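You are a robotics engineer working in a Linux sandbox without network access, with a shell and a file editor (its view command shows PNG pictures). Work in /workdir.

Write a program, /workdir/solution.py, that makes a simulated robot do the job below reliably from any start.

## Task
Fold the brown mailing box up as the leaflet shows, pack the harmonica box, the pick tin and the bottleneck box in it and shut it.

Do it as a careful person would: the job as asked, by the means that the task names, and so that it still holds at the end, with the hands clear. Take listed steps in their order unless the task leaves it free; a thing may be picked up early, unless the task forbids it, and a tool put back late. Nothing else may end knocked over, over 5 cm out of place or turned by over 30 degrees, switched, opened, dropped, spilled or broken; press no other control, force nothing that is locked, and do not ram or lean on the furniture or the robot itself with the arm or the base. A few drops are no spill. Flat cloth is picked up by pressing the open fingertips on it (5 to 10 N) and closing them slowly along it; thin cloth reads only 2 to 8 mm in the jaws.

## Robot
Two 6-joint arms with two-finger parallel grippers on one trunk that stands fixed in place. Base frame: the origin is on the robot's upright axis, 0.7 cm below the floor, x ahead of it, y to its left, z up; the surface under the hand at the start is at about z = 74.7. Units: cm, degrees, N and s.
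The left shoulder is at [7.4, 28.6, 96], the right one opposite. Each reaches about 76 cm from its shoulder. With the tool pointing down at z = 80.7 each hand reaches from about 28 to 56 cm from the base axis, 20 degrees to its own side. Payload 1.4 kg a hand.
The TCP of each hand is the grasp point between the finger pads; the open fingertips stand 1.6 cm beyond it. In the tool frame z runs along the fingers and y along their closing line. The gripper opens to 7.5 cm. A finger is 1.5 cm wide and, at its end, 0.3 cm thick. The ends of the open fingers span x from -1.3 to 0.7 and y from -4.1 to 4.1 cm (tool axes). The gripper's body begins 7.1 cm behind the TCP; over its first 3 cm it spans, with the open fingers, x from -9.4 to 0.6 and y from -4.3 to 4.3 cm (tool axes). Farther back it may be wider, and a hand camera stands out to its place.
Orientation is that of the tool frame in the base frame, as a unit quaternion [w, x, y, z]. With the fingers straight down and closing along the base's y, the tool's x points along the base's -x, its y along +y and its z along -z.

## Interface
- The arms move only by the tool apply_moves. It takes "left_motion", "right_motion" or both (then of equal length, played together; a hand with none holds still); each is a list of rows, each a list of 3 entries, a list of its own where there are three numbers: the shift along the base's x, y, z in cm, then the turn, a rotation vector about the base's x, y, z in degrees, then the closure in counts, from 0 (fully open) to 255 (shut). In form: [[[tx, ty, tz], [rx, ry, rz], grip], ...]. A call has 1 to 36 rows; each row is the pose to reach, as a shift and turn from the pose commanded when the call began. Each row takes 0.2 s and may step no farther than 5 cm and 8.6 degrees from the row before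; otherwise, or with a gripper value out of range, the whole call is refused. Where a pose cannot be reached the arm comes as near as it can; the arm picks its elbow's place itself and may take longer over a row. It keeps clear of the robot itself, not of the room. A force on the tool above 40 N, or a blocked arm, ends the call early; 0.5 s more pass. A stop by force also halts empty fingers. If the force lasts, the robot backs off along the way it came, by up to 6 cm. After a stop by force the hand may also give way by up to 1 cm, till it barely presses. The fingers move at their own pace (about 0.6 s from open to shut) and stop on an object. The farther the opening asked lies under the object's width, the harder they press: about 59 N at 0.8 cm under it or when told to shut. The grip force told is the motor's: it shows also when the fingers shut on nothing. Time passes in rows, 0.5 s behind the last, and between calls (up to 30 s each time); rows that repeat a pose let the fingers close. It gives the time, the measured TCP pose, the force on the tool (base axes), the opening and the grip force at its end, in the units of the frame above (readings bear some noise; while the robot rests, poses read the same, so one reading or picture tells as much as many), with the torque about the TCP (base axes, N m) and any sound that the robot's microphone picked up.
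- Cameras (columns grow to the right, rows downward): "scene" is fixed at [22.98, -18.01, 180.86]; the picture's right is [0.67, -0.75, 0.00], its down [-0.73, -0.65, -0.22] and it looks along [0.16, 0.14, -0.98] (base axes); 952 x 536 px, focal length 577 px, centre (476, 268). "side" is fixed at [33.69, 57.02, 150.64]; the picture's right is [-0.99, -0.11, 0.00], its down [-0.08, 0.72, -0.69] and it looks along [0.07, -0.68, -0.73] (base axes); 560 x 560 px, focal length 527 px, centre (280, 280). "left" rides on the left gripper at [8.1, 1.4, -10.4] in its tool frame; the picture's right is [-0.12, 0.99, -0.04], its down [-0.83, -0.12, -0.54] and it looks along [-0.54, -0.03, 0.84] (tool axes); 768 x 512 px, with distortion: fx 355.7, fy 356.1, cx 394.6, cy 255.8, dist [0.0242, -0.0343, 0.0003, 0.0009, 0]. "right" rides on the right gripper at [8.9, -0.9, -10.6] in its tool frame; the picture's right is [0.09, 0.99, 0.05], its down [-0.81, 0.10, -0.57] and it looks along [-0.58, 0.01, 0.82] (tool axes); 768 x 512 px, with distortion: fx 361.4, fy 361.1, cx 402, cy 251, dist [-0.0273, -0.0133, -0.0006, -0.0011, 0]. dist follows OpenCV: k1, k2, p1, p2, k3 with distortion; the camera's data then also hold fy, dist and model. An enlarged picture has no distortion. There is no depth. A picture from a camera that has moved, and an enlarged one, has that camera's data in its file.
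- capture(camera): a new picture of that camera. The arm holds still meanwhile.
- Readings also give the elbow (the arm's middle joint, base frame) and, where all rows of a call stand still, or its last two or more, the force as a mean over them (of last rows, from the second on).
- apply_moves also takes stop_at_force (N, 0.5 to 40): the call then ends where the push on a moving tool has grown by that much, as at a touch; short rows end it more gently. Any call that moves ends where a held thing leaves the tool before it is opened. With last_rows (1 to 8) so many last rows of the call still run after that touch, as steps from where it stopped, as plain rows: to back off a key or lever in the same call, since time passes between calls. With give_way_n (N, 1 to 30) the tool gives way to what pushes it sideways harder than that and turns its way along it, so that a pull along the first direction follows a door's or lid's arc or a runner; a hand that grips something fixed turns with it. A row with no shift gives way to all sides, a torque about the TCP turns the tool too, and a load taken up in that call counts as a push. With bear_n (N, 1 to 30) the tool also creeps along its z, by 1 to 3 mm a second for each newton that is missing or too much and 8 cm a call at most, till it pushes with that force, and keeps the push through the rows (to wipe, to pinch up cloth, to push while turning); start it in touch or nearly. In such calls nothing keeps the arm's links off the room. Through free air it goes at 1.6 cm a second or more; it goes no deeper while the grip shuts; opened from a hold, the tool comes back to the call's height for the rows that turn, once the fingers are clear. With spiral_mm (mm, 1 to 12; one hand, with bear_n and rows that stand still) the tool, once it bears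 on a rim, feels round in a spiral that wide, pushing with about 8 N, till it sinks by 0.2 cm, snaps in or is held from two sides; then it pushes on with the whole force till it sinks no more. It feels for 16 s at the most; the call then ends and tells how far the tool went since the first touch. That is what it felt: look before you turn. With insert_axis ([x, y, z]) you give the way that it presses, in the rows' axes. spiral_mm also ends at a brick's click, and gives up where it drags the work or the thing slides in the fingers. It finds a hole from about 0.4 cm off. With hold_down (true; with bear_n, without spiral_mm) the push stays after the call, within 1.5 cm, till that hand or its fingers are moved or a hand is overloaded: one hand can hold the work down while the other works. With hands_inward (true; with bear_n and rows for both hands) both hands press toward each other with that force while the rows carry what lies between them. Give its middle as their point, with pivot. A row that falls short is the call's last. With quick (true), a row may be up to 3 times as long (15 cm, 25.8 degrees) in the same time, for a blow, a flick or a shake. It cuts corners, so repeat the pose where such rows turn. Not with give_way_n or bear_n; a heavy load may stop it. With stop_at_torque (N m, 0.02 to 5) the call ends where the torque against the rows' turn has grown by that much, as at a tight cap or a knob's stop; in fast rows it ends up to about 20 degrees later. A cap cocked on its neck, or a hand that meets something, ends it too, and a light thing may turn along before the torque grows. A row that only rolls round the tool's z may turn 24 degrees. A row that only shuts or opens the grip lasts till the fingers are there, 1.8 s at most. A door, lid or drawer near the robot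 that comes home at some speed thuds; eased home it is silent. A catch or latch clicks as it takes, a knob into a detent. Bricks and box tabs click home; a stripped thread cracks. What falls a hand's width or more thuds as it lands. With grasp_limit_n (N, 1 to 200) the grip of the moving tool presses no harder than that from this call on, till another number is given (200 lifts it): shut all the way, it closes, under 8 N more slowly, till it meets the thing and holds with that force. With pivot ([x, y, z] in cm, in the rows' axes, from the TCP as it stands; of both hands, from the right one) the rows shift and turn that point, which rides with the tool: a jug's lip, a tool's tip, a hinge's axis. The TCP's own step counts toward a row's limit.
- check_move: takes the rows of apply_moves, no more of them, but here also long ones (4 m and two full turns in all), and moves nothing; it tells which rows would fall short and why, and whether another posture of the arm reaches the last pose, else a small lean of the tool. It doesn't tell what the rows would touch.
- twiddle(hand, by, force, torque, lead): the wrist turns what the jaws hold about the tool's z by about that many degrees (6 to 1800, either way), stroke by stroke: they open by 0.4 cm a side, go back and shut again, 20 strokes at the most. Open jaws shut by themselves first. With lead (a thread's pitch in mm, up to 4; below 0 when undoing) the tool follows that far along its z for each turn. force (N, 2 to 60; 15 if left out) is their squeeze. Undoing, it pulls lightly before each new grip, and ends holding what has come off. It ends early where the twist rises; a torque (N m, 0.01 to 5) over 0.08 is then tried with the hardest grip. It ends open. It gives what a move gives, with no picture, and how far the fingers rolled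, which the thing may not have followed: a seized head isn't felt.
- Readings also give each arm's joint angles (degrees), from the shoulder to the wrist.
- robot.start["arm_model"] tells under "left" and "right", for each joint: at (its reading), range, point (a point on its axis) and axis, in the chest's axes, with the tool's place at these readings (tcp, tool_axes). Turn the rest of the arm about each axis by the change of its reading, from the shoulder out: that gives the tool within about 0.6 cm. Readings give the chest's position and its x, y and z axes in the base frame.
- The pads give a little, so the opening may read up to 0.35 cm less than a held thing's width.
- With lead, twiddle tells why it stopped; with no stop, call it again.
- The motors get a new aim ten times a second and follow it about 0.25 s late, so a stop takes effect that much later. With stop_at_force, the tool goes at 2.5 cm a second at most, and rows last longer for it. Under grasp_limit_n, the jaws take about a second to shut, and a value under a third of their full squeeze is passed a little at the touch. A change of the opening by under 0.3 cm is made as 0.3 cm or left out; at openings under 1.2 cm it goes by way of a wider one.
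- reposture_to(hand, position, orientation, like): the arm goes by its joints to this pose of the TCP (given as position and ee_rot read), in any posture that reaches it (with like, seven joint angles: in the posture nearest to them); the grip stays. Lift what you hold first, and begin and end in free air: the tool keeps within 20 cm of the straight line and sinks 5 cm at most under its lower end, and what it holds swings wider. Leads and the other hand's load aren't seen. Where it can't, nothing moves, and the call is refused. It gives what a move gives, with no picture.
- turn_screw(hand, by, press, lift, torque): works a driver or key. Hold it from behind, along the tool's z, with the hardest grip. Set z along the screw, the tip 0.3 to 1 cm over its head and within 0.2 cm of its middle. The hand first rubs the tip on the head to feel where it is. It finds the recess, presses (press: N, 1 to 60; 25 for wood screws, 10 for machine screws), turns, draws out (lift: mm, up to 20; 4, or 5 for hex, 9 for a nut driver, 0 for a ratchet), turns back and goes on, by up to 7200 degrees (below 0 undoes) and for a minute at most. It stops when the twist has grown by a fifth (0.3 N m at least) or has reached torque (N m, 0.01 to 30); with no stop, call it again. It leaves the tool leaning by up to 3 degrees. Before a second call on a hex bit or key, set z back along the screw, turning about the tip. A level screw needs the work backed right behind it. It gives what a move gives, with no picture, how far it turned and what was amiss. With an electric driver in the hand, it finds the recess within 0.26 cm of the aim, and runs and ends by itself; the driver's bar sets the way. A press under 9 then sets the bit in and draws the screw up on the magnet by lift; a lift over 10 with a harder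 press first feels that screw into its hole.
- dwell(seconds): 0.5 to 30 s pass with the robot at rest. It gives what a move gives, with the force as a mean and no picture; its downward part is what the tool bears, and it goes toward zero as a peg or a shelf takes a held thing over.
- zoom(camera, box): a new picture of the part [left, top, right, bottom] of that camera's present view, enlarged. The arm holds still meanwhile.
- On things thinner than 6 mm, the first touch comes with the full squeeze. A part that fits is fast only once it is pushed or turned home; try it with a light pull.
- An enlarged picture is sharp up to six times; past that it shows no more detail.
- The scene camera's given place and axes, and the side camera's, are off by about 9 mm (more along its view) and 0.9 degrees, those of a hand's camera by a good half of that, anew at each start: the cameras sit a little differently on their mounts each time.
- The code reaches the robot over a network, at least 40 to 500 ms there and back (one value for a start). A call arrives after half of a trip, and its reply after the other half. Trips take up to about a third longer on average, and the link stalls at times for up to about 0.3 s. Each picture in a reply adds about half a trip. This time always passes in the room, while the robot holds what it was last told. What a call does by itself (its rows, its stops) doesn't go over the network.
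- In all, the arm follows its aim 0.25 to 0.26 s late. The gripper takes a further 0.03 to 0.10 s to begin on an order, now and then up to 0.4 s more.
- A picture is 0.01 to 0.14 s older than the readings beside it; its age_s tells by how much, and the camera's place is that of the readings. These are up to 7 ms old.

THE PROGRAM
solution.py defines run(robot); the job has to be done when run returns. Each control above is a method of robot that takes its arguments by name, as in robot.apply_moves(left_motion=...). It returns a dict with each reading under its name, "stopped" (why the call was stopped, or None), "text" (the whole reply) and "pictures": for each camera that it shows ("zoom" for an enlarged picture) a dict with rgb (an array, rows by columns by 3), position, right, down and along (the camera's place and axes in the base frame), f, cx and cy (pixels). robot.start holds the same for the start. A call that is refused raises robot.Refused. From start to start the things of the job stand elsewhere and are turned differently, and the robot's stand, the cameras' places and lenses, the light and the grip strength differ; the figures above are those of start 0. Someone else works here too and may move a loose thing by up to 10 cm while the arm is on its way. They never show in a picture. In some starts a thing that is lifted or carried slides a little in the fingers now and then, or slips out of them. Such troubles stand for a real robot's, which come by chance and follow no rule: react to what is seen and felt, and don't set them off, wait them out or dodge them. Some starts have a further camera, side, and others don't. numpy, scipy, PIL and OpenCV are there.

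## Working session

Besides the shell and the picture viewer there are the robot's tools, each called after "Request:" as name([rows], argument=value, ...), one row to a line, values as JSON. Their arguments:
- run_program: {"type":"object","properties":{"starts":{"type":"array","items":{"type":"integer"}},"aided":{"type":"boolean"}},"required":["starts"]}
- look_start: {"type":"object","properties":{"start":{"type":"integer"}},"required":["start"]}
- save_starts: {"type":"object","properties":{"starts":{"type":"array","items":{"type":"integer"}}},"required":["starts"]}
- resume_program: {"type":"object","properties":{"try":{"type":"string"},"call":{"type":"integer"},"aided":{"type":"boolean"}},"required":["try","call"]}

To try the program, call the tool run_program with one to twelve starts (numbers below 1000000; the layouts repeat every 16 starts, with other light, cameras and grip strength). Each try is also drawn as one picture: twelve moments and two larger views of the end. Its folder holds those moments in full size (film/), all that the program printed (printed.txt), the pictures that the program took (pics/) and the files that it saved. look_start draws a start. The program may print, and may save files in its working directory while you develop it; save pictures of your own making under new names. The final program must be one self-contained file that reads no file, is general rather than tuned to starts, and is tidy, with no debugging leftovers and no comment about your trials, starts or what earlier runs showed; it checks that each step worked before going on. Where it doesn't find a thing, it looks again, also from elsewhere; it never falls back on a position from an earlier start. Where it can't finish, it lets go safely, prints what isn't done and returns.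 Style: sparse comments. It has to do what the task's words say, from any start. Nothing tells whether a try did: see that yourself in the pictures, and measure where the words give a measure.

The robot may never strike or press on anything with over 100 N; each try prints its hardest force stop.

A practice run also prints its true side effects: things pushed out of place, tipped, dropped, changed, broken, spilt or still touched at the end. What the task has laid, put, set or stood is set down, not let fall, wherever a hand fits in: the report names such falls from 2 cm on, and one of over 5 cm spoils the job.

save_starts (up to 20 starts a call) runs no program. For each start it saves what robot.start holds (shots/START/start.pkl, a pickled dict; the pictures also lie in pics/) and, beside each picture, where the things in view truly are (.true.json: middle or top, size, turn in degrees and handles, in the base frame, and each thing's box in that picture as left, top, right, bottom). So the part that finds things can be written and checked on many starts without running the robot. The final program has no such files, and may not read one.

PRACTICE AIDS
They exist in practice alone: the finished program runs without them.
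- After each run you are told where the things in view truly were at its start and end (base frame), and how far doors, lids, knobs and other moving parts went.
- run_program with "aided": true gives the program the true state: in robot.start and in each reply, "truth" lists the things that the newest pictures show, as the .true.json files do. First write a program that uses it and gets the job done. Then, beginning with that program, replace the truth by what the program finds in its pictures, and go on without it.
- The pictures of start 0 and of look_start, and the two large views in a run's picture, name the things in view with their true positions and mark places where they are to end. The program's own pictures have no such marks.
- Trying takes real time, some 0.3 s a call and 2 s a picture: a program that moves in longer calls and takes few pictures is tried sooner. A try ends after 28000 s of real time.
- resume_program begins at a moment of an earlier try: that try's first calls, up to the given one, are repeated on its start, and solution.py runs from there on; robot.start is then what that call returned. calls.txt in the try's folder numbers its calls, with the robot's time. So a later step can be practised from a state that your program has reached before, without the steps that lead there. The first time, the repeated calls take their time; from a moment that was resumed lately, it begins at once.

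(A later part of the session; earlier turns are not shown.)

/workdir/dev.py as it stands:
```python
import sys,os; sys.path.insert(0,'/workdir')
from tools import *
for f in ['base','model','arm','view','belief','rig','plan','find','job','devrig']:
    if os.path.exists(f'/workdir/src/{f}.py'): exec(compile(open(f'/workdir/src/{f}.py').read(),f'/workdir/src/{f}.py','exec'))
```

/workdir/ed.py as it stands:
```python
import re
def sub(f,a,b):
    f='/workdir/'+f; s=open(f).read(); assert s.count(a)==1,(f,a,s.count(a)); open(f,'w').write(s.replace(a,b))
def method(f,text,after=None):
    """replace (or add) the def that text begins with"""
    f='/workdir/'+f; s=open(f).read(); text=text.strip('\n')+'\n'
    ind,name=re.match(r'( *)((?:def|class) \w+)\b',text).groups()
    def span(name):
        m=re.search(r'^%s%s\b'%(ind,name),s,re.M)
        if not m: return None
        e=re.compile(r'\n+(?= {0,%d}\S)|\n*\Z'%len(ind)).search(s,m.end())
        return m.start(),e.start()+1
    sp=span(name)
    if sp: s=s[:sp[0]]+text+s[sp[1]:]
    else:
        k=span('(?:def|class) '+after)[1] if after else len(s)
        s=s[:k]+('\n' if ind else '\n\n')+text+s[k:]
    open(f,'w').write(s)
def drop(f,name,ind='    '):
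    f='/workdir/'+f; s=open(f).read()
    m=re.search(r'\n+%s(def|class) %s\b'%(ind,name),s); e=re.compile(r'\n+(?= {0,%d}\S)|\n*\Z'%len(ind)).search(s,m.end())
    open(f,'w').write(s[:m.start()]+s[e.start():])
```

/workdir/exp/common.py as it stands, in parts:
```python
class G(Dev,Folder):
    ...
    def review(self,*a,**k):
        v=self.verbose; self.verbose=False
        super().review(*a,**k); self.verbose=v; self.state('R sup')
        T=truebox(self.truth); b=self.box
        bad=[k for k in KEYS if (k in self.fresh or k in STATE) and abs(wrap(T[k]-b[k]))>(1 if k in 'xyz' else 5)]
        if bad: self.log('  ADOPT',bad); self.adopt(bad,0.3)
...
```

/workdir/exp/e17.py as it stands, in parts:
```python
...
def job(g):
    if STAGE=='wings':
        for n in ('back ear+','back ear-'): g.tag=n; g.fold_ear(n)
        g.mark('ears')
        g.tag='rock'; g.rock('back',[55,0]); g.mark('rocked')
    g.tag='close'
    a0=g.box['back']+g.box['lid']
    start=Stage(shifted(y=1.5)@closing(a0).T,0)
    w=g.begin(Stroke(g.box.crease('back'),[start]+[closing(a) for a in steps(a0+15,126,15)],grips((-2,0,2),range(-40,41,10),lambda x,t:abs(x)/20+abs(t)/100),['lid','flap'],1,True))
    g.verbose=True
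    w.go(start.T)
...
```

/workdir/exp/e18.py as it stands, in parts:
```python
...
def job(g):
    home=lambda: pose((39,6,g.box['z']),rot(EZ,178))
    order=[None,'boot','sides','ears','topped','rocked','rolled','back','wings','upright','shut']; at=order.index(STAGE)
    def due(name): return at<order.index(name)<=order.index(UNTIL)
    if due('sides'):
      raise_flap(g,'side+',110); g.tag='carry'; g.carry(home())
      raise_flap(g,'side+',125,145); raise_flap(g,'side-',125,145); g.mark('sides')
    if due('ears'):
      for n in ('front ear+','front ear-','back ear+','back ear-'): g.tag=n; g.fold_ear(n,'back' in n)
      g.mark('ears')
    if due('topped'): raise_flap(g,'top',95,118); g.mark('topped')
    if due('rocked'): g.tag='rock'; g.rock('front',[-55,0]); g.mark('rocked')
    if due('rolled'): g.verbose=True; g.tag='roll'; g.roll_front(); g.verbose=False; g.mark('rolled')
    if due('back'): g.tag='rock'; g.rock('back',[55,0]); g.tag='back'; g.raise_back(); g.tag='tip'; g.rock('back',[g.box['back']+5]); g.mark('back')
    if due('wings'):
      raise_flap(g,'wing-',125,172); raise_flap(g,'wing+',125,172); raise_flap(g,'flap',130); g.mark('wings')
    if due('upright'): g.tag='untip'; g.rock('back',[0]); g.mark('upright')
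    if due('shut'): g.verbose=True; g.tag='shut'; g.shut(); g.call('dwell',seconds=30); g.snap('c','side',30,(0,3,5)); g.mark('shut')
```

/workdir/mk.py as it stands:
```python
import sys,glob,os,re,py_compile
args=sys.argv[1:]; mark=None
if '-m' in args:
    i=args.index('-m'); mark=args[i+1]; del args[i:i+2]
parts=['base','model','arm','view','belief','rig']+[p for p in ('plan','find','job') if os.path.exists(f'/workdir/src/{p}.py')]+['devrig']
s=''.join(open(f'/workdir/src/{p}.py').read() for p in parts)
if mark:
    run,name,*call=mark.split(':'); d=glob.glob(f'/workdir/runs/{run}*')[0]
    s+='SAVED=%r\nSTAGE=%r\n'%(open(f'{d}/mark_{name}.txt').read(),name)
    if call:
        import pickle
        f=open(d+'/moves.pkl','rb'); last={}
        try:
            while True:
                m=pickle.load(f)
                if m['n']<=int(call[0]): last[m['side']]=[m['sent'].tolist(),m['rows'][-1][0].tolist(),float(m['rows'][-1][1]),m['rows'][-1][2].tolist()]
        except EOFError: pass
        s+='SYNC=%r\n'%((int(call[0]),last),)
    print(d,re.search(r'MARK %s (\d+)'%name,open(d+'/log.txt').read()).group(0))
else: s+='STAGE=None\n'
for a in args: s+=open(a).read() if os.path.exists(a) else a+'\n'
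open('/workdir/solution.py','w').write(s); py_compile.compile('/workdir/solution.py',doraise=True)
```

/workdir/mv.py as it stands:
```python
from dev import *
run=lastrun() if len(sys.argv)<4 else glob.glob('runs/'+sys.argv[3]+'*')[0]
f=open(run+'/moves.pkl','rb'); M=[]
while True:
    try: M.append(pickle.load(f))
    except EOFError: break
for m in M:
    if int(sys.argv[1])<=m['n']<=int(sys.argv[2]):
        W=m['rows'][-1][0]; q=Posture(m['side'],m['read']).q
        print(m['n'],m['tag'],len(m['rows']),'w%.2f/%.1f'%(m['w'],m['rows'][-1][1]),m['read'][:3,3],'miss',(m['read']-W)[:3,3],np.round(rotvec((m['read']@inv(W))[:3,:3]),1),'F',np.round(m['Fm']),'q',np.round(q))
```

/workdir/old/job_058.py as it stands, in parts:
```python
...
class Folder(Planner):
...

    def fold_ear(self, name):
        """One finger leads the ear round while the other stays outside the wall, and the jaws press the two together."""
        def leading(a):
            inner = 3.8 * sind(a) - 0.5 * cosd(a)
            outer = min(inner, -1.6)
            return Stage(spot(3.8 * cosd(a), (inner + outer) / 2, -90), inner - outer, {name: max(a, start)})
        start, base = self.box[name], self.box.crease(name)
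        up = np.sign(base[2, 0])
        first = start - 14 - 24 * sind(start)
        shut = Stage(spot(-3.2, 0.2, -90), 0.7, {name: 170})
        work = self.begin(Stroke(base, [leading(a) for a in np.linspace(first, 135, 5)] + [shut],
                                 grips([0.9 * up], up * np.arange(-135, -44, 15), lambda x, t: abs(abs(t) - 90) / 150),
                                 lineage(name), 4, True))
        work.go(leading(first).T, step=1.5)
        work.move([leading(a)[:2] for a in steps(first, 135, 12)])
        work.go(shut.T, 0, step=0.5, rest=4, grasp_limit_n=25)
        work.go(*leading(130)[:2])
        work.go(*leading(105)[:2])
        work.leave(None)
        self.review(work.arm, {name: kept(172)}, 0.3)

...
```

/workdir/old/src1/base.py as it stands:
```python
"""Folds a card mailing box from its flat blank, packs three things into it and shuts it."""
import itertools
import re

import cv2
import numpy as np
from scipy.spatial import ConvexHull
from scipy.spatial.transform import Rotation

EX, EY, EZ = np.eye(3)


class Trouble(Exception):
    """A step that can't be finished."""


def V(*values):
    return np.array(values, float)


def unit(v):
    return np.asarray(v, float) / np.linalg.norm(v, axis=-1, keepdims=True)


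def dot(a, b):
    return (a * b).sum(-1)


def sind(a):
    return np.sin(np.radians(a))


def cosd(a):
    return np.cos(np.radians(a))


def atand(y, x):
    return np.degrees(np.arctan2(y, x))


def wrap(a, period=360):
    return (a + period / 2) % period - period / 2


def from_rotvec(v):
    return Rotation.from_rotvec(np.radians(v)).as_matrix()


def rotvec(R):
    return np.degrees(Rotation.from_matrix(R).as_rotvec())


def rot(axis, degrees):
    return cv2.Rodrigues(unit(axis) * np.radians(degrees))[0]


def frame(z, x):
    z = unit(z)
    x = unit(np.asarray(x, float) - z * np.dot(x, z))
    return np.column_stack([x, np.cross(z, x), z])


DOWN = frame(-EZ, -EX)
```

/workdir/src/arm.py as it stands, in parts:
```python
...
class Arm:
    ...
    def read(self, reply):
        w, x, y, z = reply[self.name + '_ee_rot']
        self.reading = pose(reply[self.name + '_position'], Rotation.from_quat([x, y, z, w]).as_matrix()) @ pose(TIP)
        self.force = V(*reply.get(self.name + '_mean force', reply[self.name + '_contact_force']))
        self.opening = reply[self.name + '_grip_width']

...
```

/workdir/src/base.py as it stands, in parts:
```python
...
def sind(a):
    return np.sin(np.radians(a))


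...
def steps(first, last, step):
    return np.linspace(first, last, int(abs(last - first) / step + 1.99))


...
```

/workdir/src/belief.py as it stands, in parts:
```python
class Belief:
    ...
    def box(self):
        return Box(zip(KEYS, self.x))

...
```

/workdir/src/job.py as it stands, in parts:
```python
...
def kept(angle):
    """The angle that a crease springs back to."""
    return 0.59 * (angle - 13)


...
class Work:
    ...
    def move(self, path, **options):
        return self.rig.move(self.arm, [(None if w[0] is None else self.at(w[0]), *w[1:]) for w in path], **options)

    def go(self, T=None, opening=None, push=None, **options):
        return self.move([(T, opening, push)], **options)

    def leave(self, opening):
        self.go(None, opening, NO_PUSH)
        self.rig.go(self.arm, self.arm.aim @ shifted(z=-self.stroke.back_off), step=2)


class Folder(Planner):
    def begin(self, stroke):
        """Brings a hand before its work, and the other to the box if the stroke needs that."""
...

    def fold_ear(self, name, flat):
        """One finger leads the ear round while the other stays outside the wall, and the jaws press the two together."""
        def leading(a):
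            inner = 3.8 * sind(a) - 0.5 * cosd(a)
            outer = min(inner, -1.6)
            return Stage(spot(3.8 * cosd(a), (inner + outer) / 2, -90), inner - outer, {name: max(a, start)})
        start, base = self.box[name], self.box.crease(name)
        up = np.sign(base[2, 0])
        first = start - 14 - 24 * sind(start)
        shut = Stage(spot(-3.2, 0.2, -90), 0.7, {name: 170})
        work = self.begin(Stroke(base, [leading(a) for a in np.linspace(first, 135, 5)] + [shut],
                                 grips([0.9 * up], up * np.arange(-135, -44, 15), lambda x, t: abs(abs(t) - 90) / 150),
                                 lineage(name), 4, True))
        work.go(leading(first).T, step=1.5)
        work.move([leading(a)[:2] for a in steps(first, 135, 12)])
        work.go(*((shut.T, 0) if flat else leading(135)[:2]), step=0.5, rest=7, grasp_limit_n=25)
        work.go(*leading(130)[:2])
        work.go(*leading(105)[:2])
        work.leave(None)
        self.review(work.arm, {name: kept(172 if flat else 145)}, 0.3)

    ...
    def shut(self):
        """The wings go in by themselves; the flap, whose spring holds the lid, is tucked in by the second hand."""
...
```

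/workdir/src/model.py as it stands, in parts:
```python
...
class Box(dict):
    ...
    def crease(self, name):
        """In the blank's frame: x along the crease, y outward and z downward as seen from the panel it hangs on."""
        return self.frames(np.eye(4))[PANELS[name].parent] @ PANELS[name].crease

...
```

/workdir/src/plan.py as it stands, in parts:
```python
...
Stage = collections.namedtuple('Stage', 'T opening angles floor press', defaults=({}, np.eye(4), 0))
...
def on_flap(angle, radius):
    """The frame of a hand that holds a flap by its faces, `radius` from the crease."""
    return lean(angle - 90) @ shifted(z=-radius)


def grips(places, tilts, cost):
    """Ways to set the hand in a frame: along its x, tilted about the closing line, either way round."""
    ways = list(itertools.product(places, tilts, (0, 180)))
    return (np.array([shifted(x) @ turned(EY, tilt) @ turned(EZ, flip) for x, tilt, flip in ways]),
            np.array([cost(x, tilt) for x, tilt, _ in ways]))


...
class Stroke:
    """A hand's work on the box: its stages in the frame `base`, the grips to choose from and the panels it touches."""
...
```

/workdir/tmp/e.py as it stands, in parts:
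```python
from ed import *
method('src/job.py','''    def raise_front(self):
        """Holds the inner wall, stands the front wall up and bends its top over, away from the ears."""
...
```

```bash
cd /workdir && ./py mv.py 113 127; python3 tools.py -n 'n>112' -c 4 -H 330
```

```text
113 front ear+ 6 w3.51/0.2 [26.54 19.15 80.13] miss [0.02 0.01 0.  ] [ 0.   0.3 -0.1] F [ 2. -4. -2.] q [-44.  -3. 151.  18. -10.  49.]
114 front ear+ 15 w0.00/0.0 [ 42.63 -16.82  78.49] miss [-0.09  0.12  0.19] [ 0.4 -0.1 -0. ] F [-0.  0.  0.] q [13. 37. 97. 44. -2. 63.]
116 front ear+ 6 w0.00/0.0 [ 42.51 -17.42  73.73] miss [-0.16 -0.41 -0.44] [-0.8  0.3 -0.2] F [ 2.  1. 10.] q [13. 44. 99. 37. -1. 63.]
118 front ear+ 3 w0.08/0.2 [27.88 19.04 76.4 ] miss [ 0.09 -0.05  0.09] [ 0.  -0.1  0.3] F [-1. -1.  4.] q [-42.   8. 152.   5. -10.  51.]
119 front ear+ 14 w4.59/4.6 [28.35 14.93 76.68] miss [-1.31  2.32 -0.32] [4.3 2.5 1.1] F [-4.  5.  4.] q [-49.  17. 138.  16. -13.  43.]
120 front ear+ 8 w4.59/4.6 [28.33 14.74 76.65] miss [-1.32  2.12 -0.35] [3.9 2.6 1.1] F [-2.  2.  1.] q [-49.  17. 138.  16. -13.  43.]
121 front ear+ 1 w4.89/4.8 [28.45 14.62 76.62] miss [-1.31  1.76 -0.41] [3.2 2.6 0.9] F [-2.  1.  2.] q [-48.  17. 138.  15. -12.  44.]
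122 front ear+ 1 w5.37/5.4 [29.05 14.82 76.66] miss [-1.05  0.5  -0.47] [ 1.1  2.5 -0.1] F [-1. -1. -0.] q [-46.  16. 140.  13. -10.  47.]
123 front ear+ 1 w5.37/5.4 [29.05 14.82 76.66] miss [-1.05  0.5  -0.47] [ 1.1  2.5 -0.1] F [-1. -1. -1.] q [-46.  16. 140.  13. -10.  47.]
124 front ear+ 2 w5.40/5.4 [28.68 14.39 80.72] miss [-0.16  0.05 -0.22] [-0.1  0.6 -0.3] F [ 3. -1. -2.] q [-48.   6. 139.  21. -11.  45.]
/workdir/runs/059_start7 4
```

View /workdir/tmp/v.png

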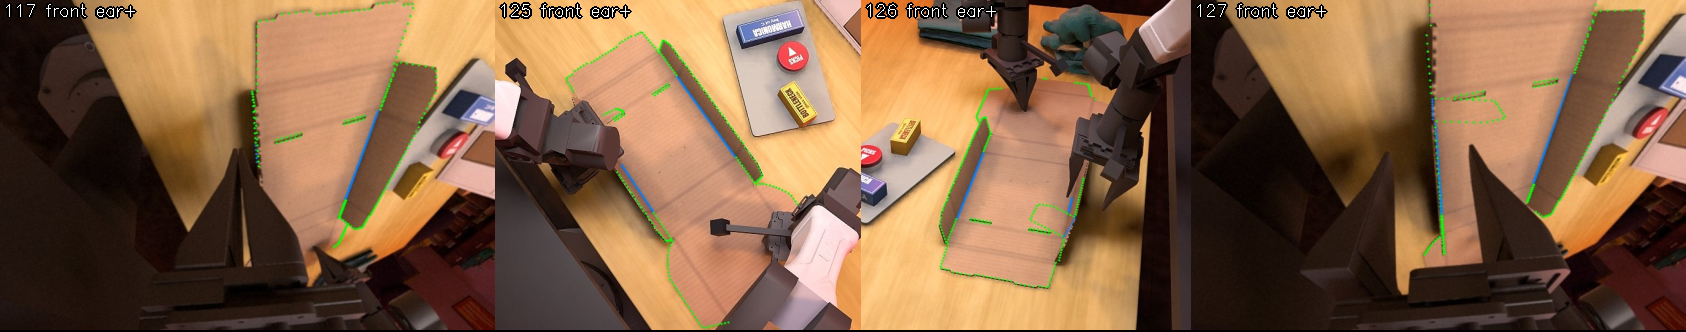

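```bash
cd /workdir && cat > tmp/p.py <<'E'
from ed import *
J='src/job.py'
sub(J,"def fold_ear(self, name, flat):","def press_ear(self, name):")
sub(J,"work.go(*((shut.T, 0) if flat else leading(135)[:2]), step=0.5, rest=7","work.go(shut.T, 0, step=0.5, rest=7")
sub(J,"kept(172 if flat else 145)","kept(172)")
sub(J,"first = start - 14 - 24 * sind(start)","first = start - 38")
method(J,'''
    def fold_ear(self, name):
        start, base = self.box[name], self.box.crease(name)
        stages = [Stage(on_flap(a, 4.3), 3.5 if a == start else 0.3, {name: a}) for a in np.linspace(start, 136, 7)]
        work = self.begin(Stroke(base, stages, ear_grips(base), [name], 4, True))
        work.go(stages[0].T, step=1.5)
        work.go(None, 0, grasp_limit_n=20)
        work.move([(on_flap(a, 4.3),) for a in steps(start, 136, 7)], rest=5)
        work.move([(on_flap(a, 4.3),) for a in steps(136, 77, 7)])
        work.leave(3)
        self.review(work.arm, {name: 77}, 0.3)
''',after='carry')
sub(J,"""        up = np.sign(base[2, 0])
""","")
sub(J,"""                                 grips([0.9 * up], up * np.arange(-135, -44, 15), lambda x, t: abs(abs(t) - 90) / 150),
                                 lineage""","""                                 ear_grips(base), lineage""")
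method(J,'''
def ear_grips(crease):
    up = np.sign(crease[2, 0])
    return grips([0.85 * up], up * np.arange(-135, -44, 15), lambda x, t: abs(abs(t) - 90) / 150)
''',after='flap_of')
E
./py tmp/p.py; python3 - <<'E'
s=open('/workdir/exp/e18.py').read()
s=s.replace("g.fold_ear(n,'back' in n)","g.fold_ear(n)").replace("if due('back'): g.tag='rock';","if due('back'): g.tag='press'; g.press_ear('back ear+'); g.press_ear('back ear-'); g.tag='rock';")
open('/workdir/exp/e18.py','w').write(s)
E
sed -i "s#\$d/log.txt#\$d/log.txt | sed -E 's/ [A-Z+-]+=-?[0-9]+\\\\?(\\\\([-0-9]+\\\\))?//g' | cut -c1-190#" lg; cat lg | tail -1 | cut -c150-; python3 mk.py -m 059:sides exp/common.py "UNTIL='rolled'" exp/e18.py && ./py dry.py 7 | grep -v why
```

```text
[0-9]*)? \([-+]0.[0-4] [-+]0.[0-4] [^)]*\)/\1/; / sup/ s/\|.*//' $d/log.txt | sed -E 's/ [A-Z+-]+=-?[0-9]+\?(\([-0-9]+\))?//g' | cut -c1-190
/workdir/runs/059_start7 MARK sides 112
== 7
  choose 0.53 left x-1 t60 (array([-4.5, 24. ]), array([ 0.,  0., -1.])) 0.1s
  choose 0.48 left x-1 t90 (array([-4.5, 24. ]), array([ 0.,  0., -1.])) 0.1s
  choose 0.00 None  0.0s
     hold [-4.5 17.   0.3] [-0.   -0.34 -0.94] s 1.00 gap -2.5
     hold [-4.5 24.   0.3] [-0.24 -0.24 -0.94] s 1.00 gap -0.7
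     hold [0.  5.5 0.3] [-0.   -0.34 -0.94] s 1.00 gap -2.8
     hold [  4.5 -17.5   0.3] [ 0.  0. -1.] s 1.00 gap 9.1
     hold [ 5.5 -5.5  0.3] [ 0.    0.34 -0.94] s 1.00 gap -2.1
     hold [0.  5.5 0.3] [-0.24  0.24 -0.94] s 1.00 gap -3.2
TROUBLE back ear- no hand reaches
```

```bash
cd /workdir && ls && wc -l src/*.py exp/common.py exp/e18.py && cat src/base.py src/model.py
```

```text
__pycache__
dev.py
dry.py
ed.py
exp
lg
mk.py
mk.sh
mv.py
old
pics
py
runs
shots
solution.py
src
start0
tmp
tools.py
  184 src/arm.py
   95 src/base.py
   62 src/belief.py
  128 src/devlib.py
  101 src/devrig.py
  329 src/job.py
  164 src/model.py
  185 src/plan.py
  157 src/rig.py
  147 src/view.py
   58 exp/common.py
   25 exp/e18.py
 1635 total
"""Folds a card mailing box from its flat blank, packs three things into it and shuts it."""
import collections
import itertools
import re

import cv2
import numpy as np
from numpy.linalg import inv, norm
from scipy.spatial.distance import cdist
from scipy.spatial.transform import Rotation

EX, EY, EZ = np.eye(3)


class Trouble(Exception):
    """A step that can't be finished."""


def V(*values):
    return np.array(values, float)


def unit(v):
    return np.asarray(v, float) / np.linalg.norm(v, axis=-1, keepdims=True)


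def dot(a, b):
    return (a * b).sum(-1)


def sind(a):
    return np.sin(np.radians(a))


def cosd(a):
    return np.cos(np.radians(a))


def heading(a):
    return V(cosd(a), sind(a))


def atand(y, x):
    return np.degrees(np.arctan2(y, x))


def wrap(a, period=360):
    return (a + period / 2) % period - period / 2


def from_rotvec(v):
    return Rotation.from_rotvec(np.radians(v)).as_matrix()


def rotvec(R):
    return np.degrees(Rotation.from_matrix(R).as_rotvec())


def rot(axis, degrees):
    return cv2.Rodrigues(unit(axis) * np.radians(degrees))[0]


def frame(z, x):
    z = unit(z)
    x = unit(np.asarray(x, float) - z * np.dot(x, z))
    return np.column_stack([x, np.cross(z, x), z])


def pose(p=(0, 0, 0), R=np.eye(3)):
    T = np.zeros(np.shape(R)[:-2] + (4, 4))
    T[..., :3, :3], T[..., :3, 3], T[..., 3, 3] = R, p, 1
    return T


def split(T):
    return T[..., :3, 3], T[..., :3, :3]


def moved(T, points):
    return points @ np.swapaxes(T[..., :3, :3], -1, -2) + T[..., None, :3, 3]


def shifted(x=0.0, y=0.0, z=0.0):
    return pose((x, y, z))


def turned(axis, degrees):
    return pose(R=rot(axis, degrees))


def steps(first, last, step):
    return np.linspace(first, last, int(abs(last - first) / step + 1.99))


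DOWN = frame(-EZ, -EX)


# ---------------------------------------------------------------- the blank
# Blank frame: origin under the middle of the floor, x across, y toward the lid, z up.

HALF_CARD = 0.15
STATE = ['x', 'y', 'z', 'yaw', 'tip']


class Panel:
    def __init__(self, name, parent, hinge, outward, outline):
        self.name, self.parent = name, parent
        self.hinge = V(*hinge, HALF_CARD)
        self.axis = np.cross(V(*outward, 0), EZ)
        poly = np.array(outline, float)
        self.outline = poly if cv2.contourArea(np.float32(poly), True) > 0 else poly[::-1]
        out, along = (poly - hinge) @ outward, (poly - hinge) @ self.axis[:2]
        self.reach = out.max()
        self.crease = pose(self.hinge + self.axis * along[out > self.reach - 0.01].mean(), frame(-EZ, -self.axis))
        hull = cv2.convexHull(np.float32(poly))[:, 0].astype(float)
        along = np.roll(hull, -1, 0) - hull
        self.normals = along[:, ::-1] * [1, -1] / np.linalg.norm(along, axis=1)[:, None]
        self.offsets = (self.normals * hull).sum(1)

    def bent(self, angle):
        turn = rot(self.axis, angle)
        return pose(self.hinge - turn @ self.hinge, turn)


def mirrored(half):
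    return half + [(-x, y) for x, y in half[::-1]]


def make_panels():
    panels = [
        Panel('floor', None, (0, 0), (1, 0), mirrored([(8.65, -9.15), (8.65, 9.15)])),
        Panel('front', 'floor', (0, -9.15), (0, -1), mirrored([(8.79, -9.15), (8.79, -14.27), (8.39, -14.27)])),
        Panel('top', 'front', (0, -14.27), (0, -1), mirrored([(8.39, -14.27), (8.39, -14.92)])),
        Panel('inner', 'top', (0, -14.92), (0, -1),
              mirrored([(8.39, -14.92), (8.1, -19.8), (6.52, -19.8), (6.32, -20.1), (3.2, -20.1), (3.0, -19.8)])),
        Panel('back', 'floor', (0, 9.15), (0, 1), mirrored([(8.67, 9.15), (8.67, 14.27), (8.25, 14.27)])),
        Panel('lid', 'back', (0, 14.27), (0, 1), mirrored([(8.25, 14.27), (8.25, 31.56)])),
        Panel('flap', 'lid', (0, 31.56), (0, 1), mirrored([(7.72, 31.56), (6.5, 35.83)]))]
    for s, tag in ((1, '+'), (-1, '-')):
        def on_side(points):
            return [(s * x, y) for x, y in points]
        panels += [
            Panel('side' + tag, 'floor', (s * 8.65, 0), (s, 0),
                  on_side([(8.65, -8.85), (13.76, -8.85), (13.76, 8.85), (8.65, 8.85)])),
            Panel('front ear' + tag, 'side' + tag, (0, -8.85), (0, -1),
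                  on_side([(8.98, -8.85), (13.6, -8.85), (13.6, -12.8), (12.6, -14.77), (8.98, -14.77)])),
            Panel('back ear' + tag, 'side' + tag, (0, 8.85), (0, 1),
                  on_side([(8.98, 8.85), (13.6, 8.85), (13.6, 12.65), (12.6, 14.65), (8.98, 14.65)])),
            Panel('wing' + tag, 'lid', (s * 8.25, 0), (s, 0),
                  on_side([(8.25, 14.89), (9.05, 15.05), (9.9, 15.63), (10.78, 16.62), (11.68, 17.95),
                           (12.5, 19.57), (12.5, 29.2), (8.25, 30.94)]))]
    return {p.name: p for p in panels}


PANELS = make_panels()
NAMES = list(PANELS)
KEYS = STATE + NAMES[1:]


def lineage(name):
    return [] if name == 'floor' else [name] + lineage(PANELS[name].parent)


def make_edge_samples(spacing=0.6):
    """Points on the panels' borders: panel, place, outward direction, and the crease they lie on (0: a cut edge)."""
    rows = []
    slots = [np.array([(a, -8.71), (a, -8.22), (a + 3.66, -8.22), (a + 3.66, -8.71)]) for a in (-6.6, 2.94)]
    for i, panel in enumerate(PANELS.values()):
        joined = [p for p in PANELS.values() if p.parent and panel.name in (p.name, p.parent)]
        for poly in [panel.outline] + (slots if i == 0 else []):
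            for a, b in zip(poly, np.roll(poly, -1, 0)):
                length = np.linalg.norm(b - a)
                if length < 0.6:
                    continue
                t = (b - a) / length
                crease = [NAMES.index(p.name) for p in joined
                          if max(abs(np.cross(p.axis, V(*e, 0) - p.hinge)[2]) for e in (a, b)) < 0.02]
                n = max(1, round(length / spacing))
                rows += [(i, *(a + (b - a) * (k + 0.5) / n), t[1], -t[0], max(crease + [0])) for k in range(n)]
    rows = np.array(rows)
    flat = np.zeros((len(rows), 1))
    return (rows[:, 0].astype(int), np.hstack([rows[:, 1:3], flat + HALF_CARD]),
            np.hstack([rows[:, 3:5], flat]), rows[:, 5].astype(int))


EDGE_PANEL, EDGE_POINT, EDGE_OUT, EDGE_CREASE = make_edge_samples()
MOVED_BY = np.array([[h in lineage(n) for h in NAMES[1:]] for n in NAMES])


class Box(dict):
    """The blank's place on the table, how far it is tipped over its back crease, and the angle of each crease."""

    def __init__(self, *args, **values):
        super().__init__({k: 0.0 for k in KEYS})
        self.update(*args, **values)

    def but(self, changes):
        return Box({**self, **changes})

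    @property
    def T(self):
        return pose((self['x'], self['y'], self['z']), rot(EZ, self['yaw']))

    def at(self, x, y, z):
        return (self.T @ V(x, y, z, 1))[:3]

    def frames(self, T=None):
        """Where each panel's part of the flat blank has gone."""
        out = {'floor': (self.T if T is None else T) @ PANELS['back' if self['tip'] > -1 else 'front'].bent(-abs(self['tip']))}
        for name in NAMES[1:]:
            out[name] = out[PANELS[name].parent] @ PANELS[name].bent(self[name])
        return out

    def crease(self, name):
        """In the blank's frame: x along the crease, y outward and z downward as seen from the panel it hangs on."""
        return self.frames(np.eye(4))[PANELS[name].parent] @ PANELS[name].crease

    def edges(self, eye):
        """The border samples that show from `eye`: index, place, direction, outward direction, face normal."""
        frames = self.frames()
        ts, Rs = split(np.array(list(frames.values()))[EDGE_PANEL])
        P = np.einsum('nij,nj->ni', Rs, EDGE_POINT) + ts
        out = np.einsum('nij,nj->ni', Rs, EDGE_OUT)
        facing = np.sign(((eye - P) * Rs[:, :, 2]).sum(1))
        face = Rs[:, :, 2] * facing[:, None]
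        bend = np.array([0.0] + [self[n] for n in NAMES[1:]])[EDGE_CREASE] * facing
        P = P + HALF_CARD * (face - out * np.tan(np.radians(np.clip(bend, 0, 130)) / 2)[:, None])
        shows = (EDGE_CREASE == 0) | (np.abs(bend) > 35)
        for i, name in enumerate(NAMES):
            t, R = split(frames[name])
            a, b = (P - t) @ R - V(0, 0, HALF_CARD), (eye - t) @ R - V(0, 0, HALF_CARD)
            for level in (HALF_CARD - 0.02, 0.02 - HALF_CARD):
                u = (level - a[:, 2]) / (b[2] - a[:, 2] + 1e-9)
                hit = a[:, :2] + u[:, None] * (b - a)[:, :2]
                inside = (hit @ PANELS[name].normals.T < PANELS[name].offsets + 0.05).all(1)
                shows &= ~(inside & (u * np.linalg.norm(b - a, axis=1) > 0.1) & (u < 1) & (EDGE_PANEL != i))
        k = np.flatnonzero(shows)
        return k, P[k], np.cross(Rs[k, :, 2], out[k]), out[k], face[k]

    def jacobian(self, k, P):
        J = np.zeros((len(P), 3, len(KEYS)))
        J[:, :, :3] = np.eye(3)
        J[:, :, 3] = np.radians(np.cross(EZ, P - self.at(0, 0, 0)))
        J[:, :, 4] = np.radians(np.cross(-self.T[:3, 0], P - self.at(*PANELS['back'].hinge)))
        frames = self.frames()
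        for j, name in enumerate(NAMES[1:]):
            t, R = split(frames[name])
            m = MOVED_BY[EDGE_PANEL[k], j]
            J[m, :, len(STATE) + j] = np.radians(np.cross(R @ PANELS[name].axis, P[m] - t - R @ PANELS[name].hinge))
        return J

    def distances(self, P, T=None):
        """About how far points are from each panel."""
        out = {}
        for name, F in self.frames(T).items():
            p = (P - F[:3, 3]) @ F[:3, :3]
            beside = np.max([p[..., 0] * a + p[..., 1] * b - c for (a, b), c in zip(PANELS[name].normals, PANELS[name].offsets)], 0)
            out[name] = np.hypot(np.maximum(beside, 0), p[..., 2] - HALF_CARD) - HALF_CARD
        return out
```

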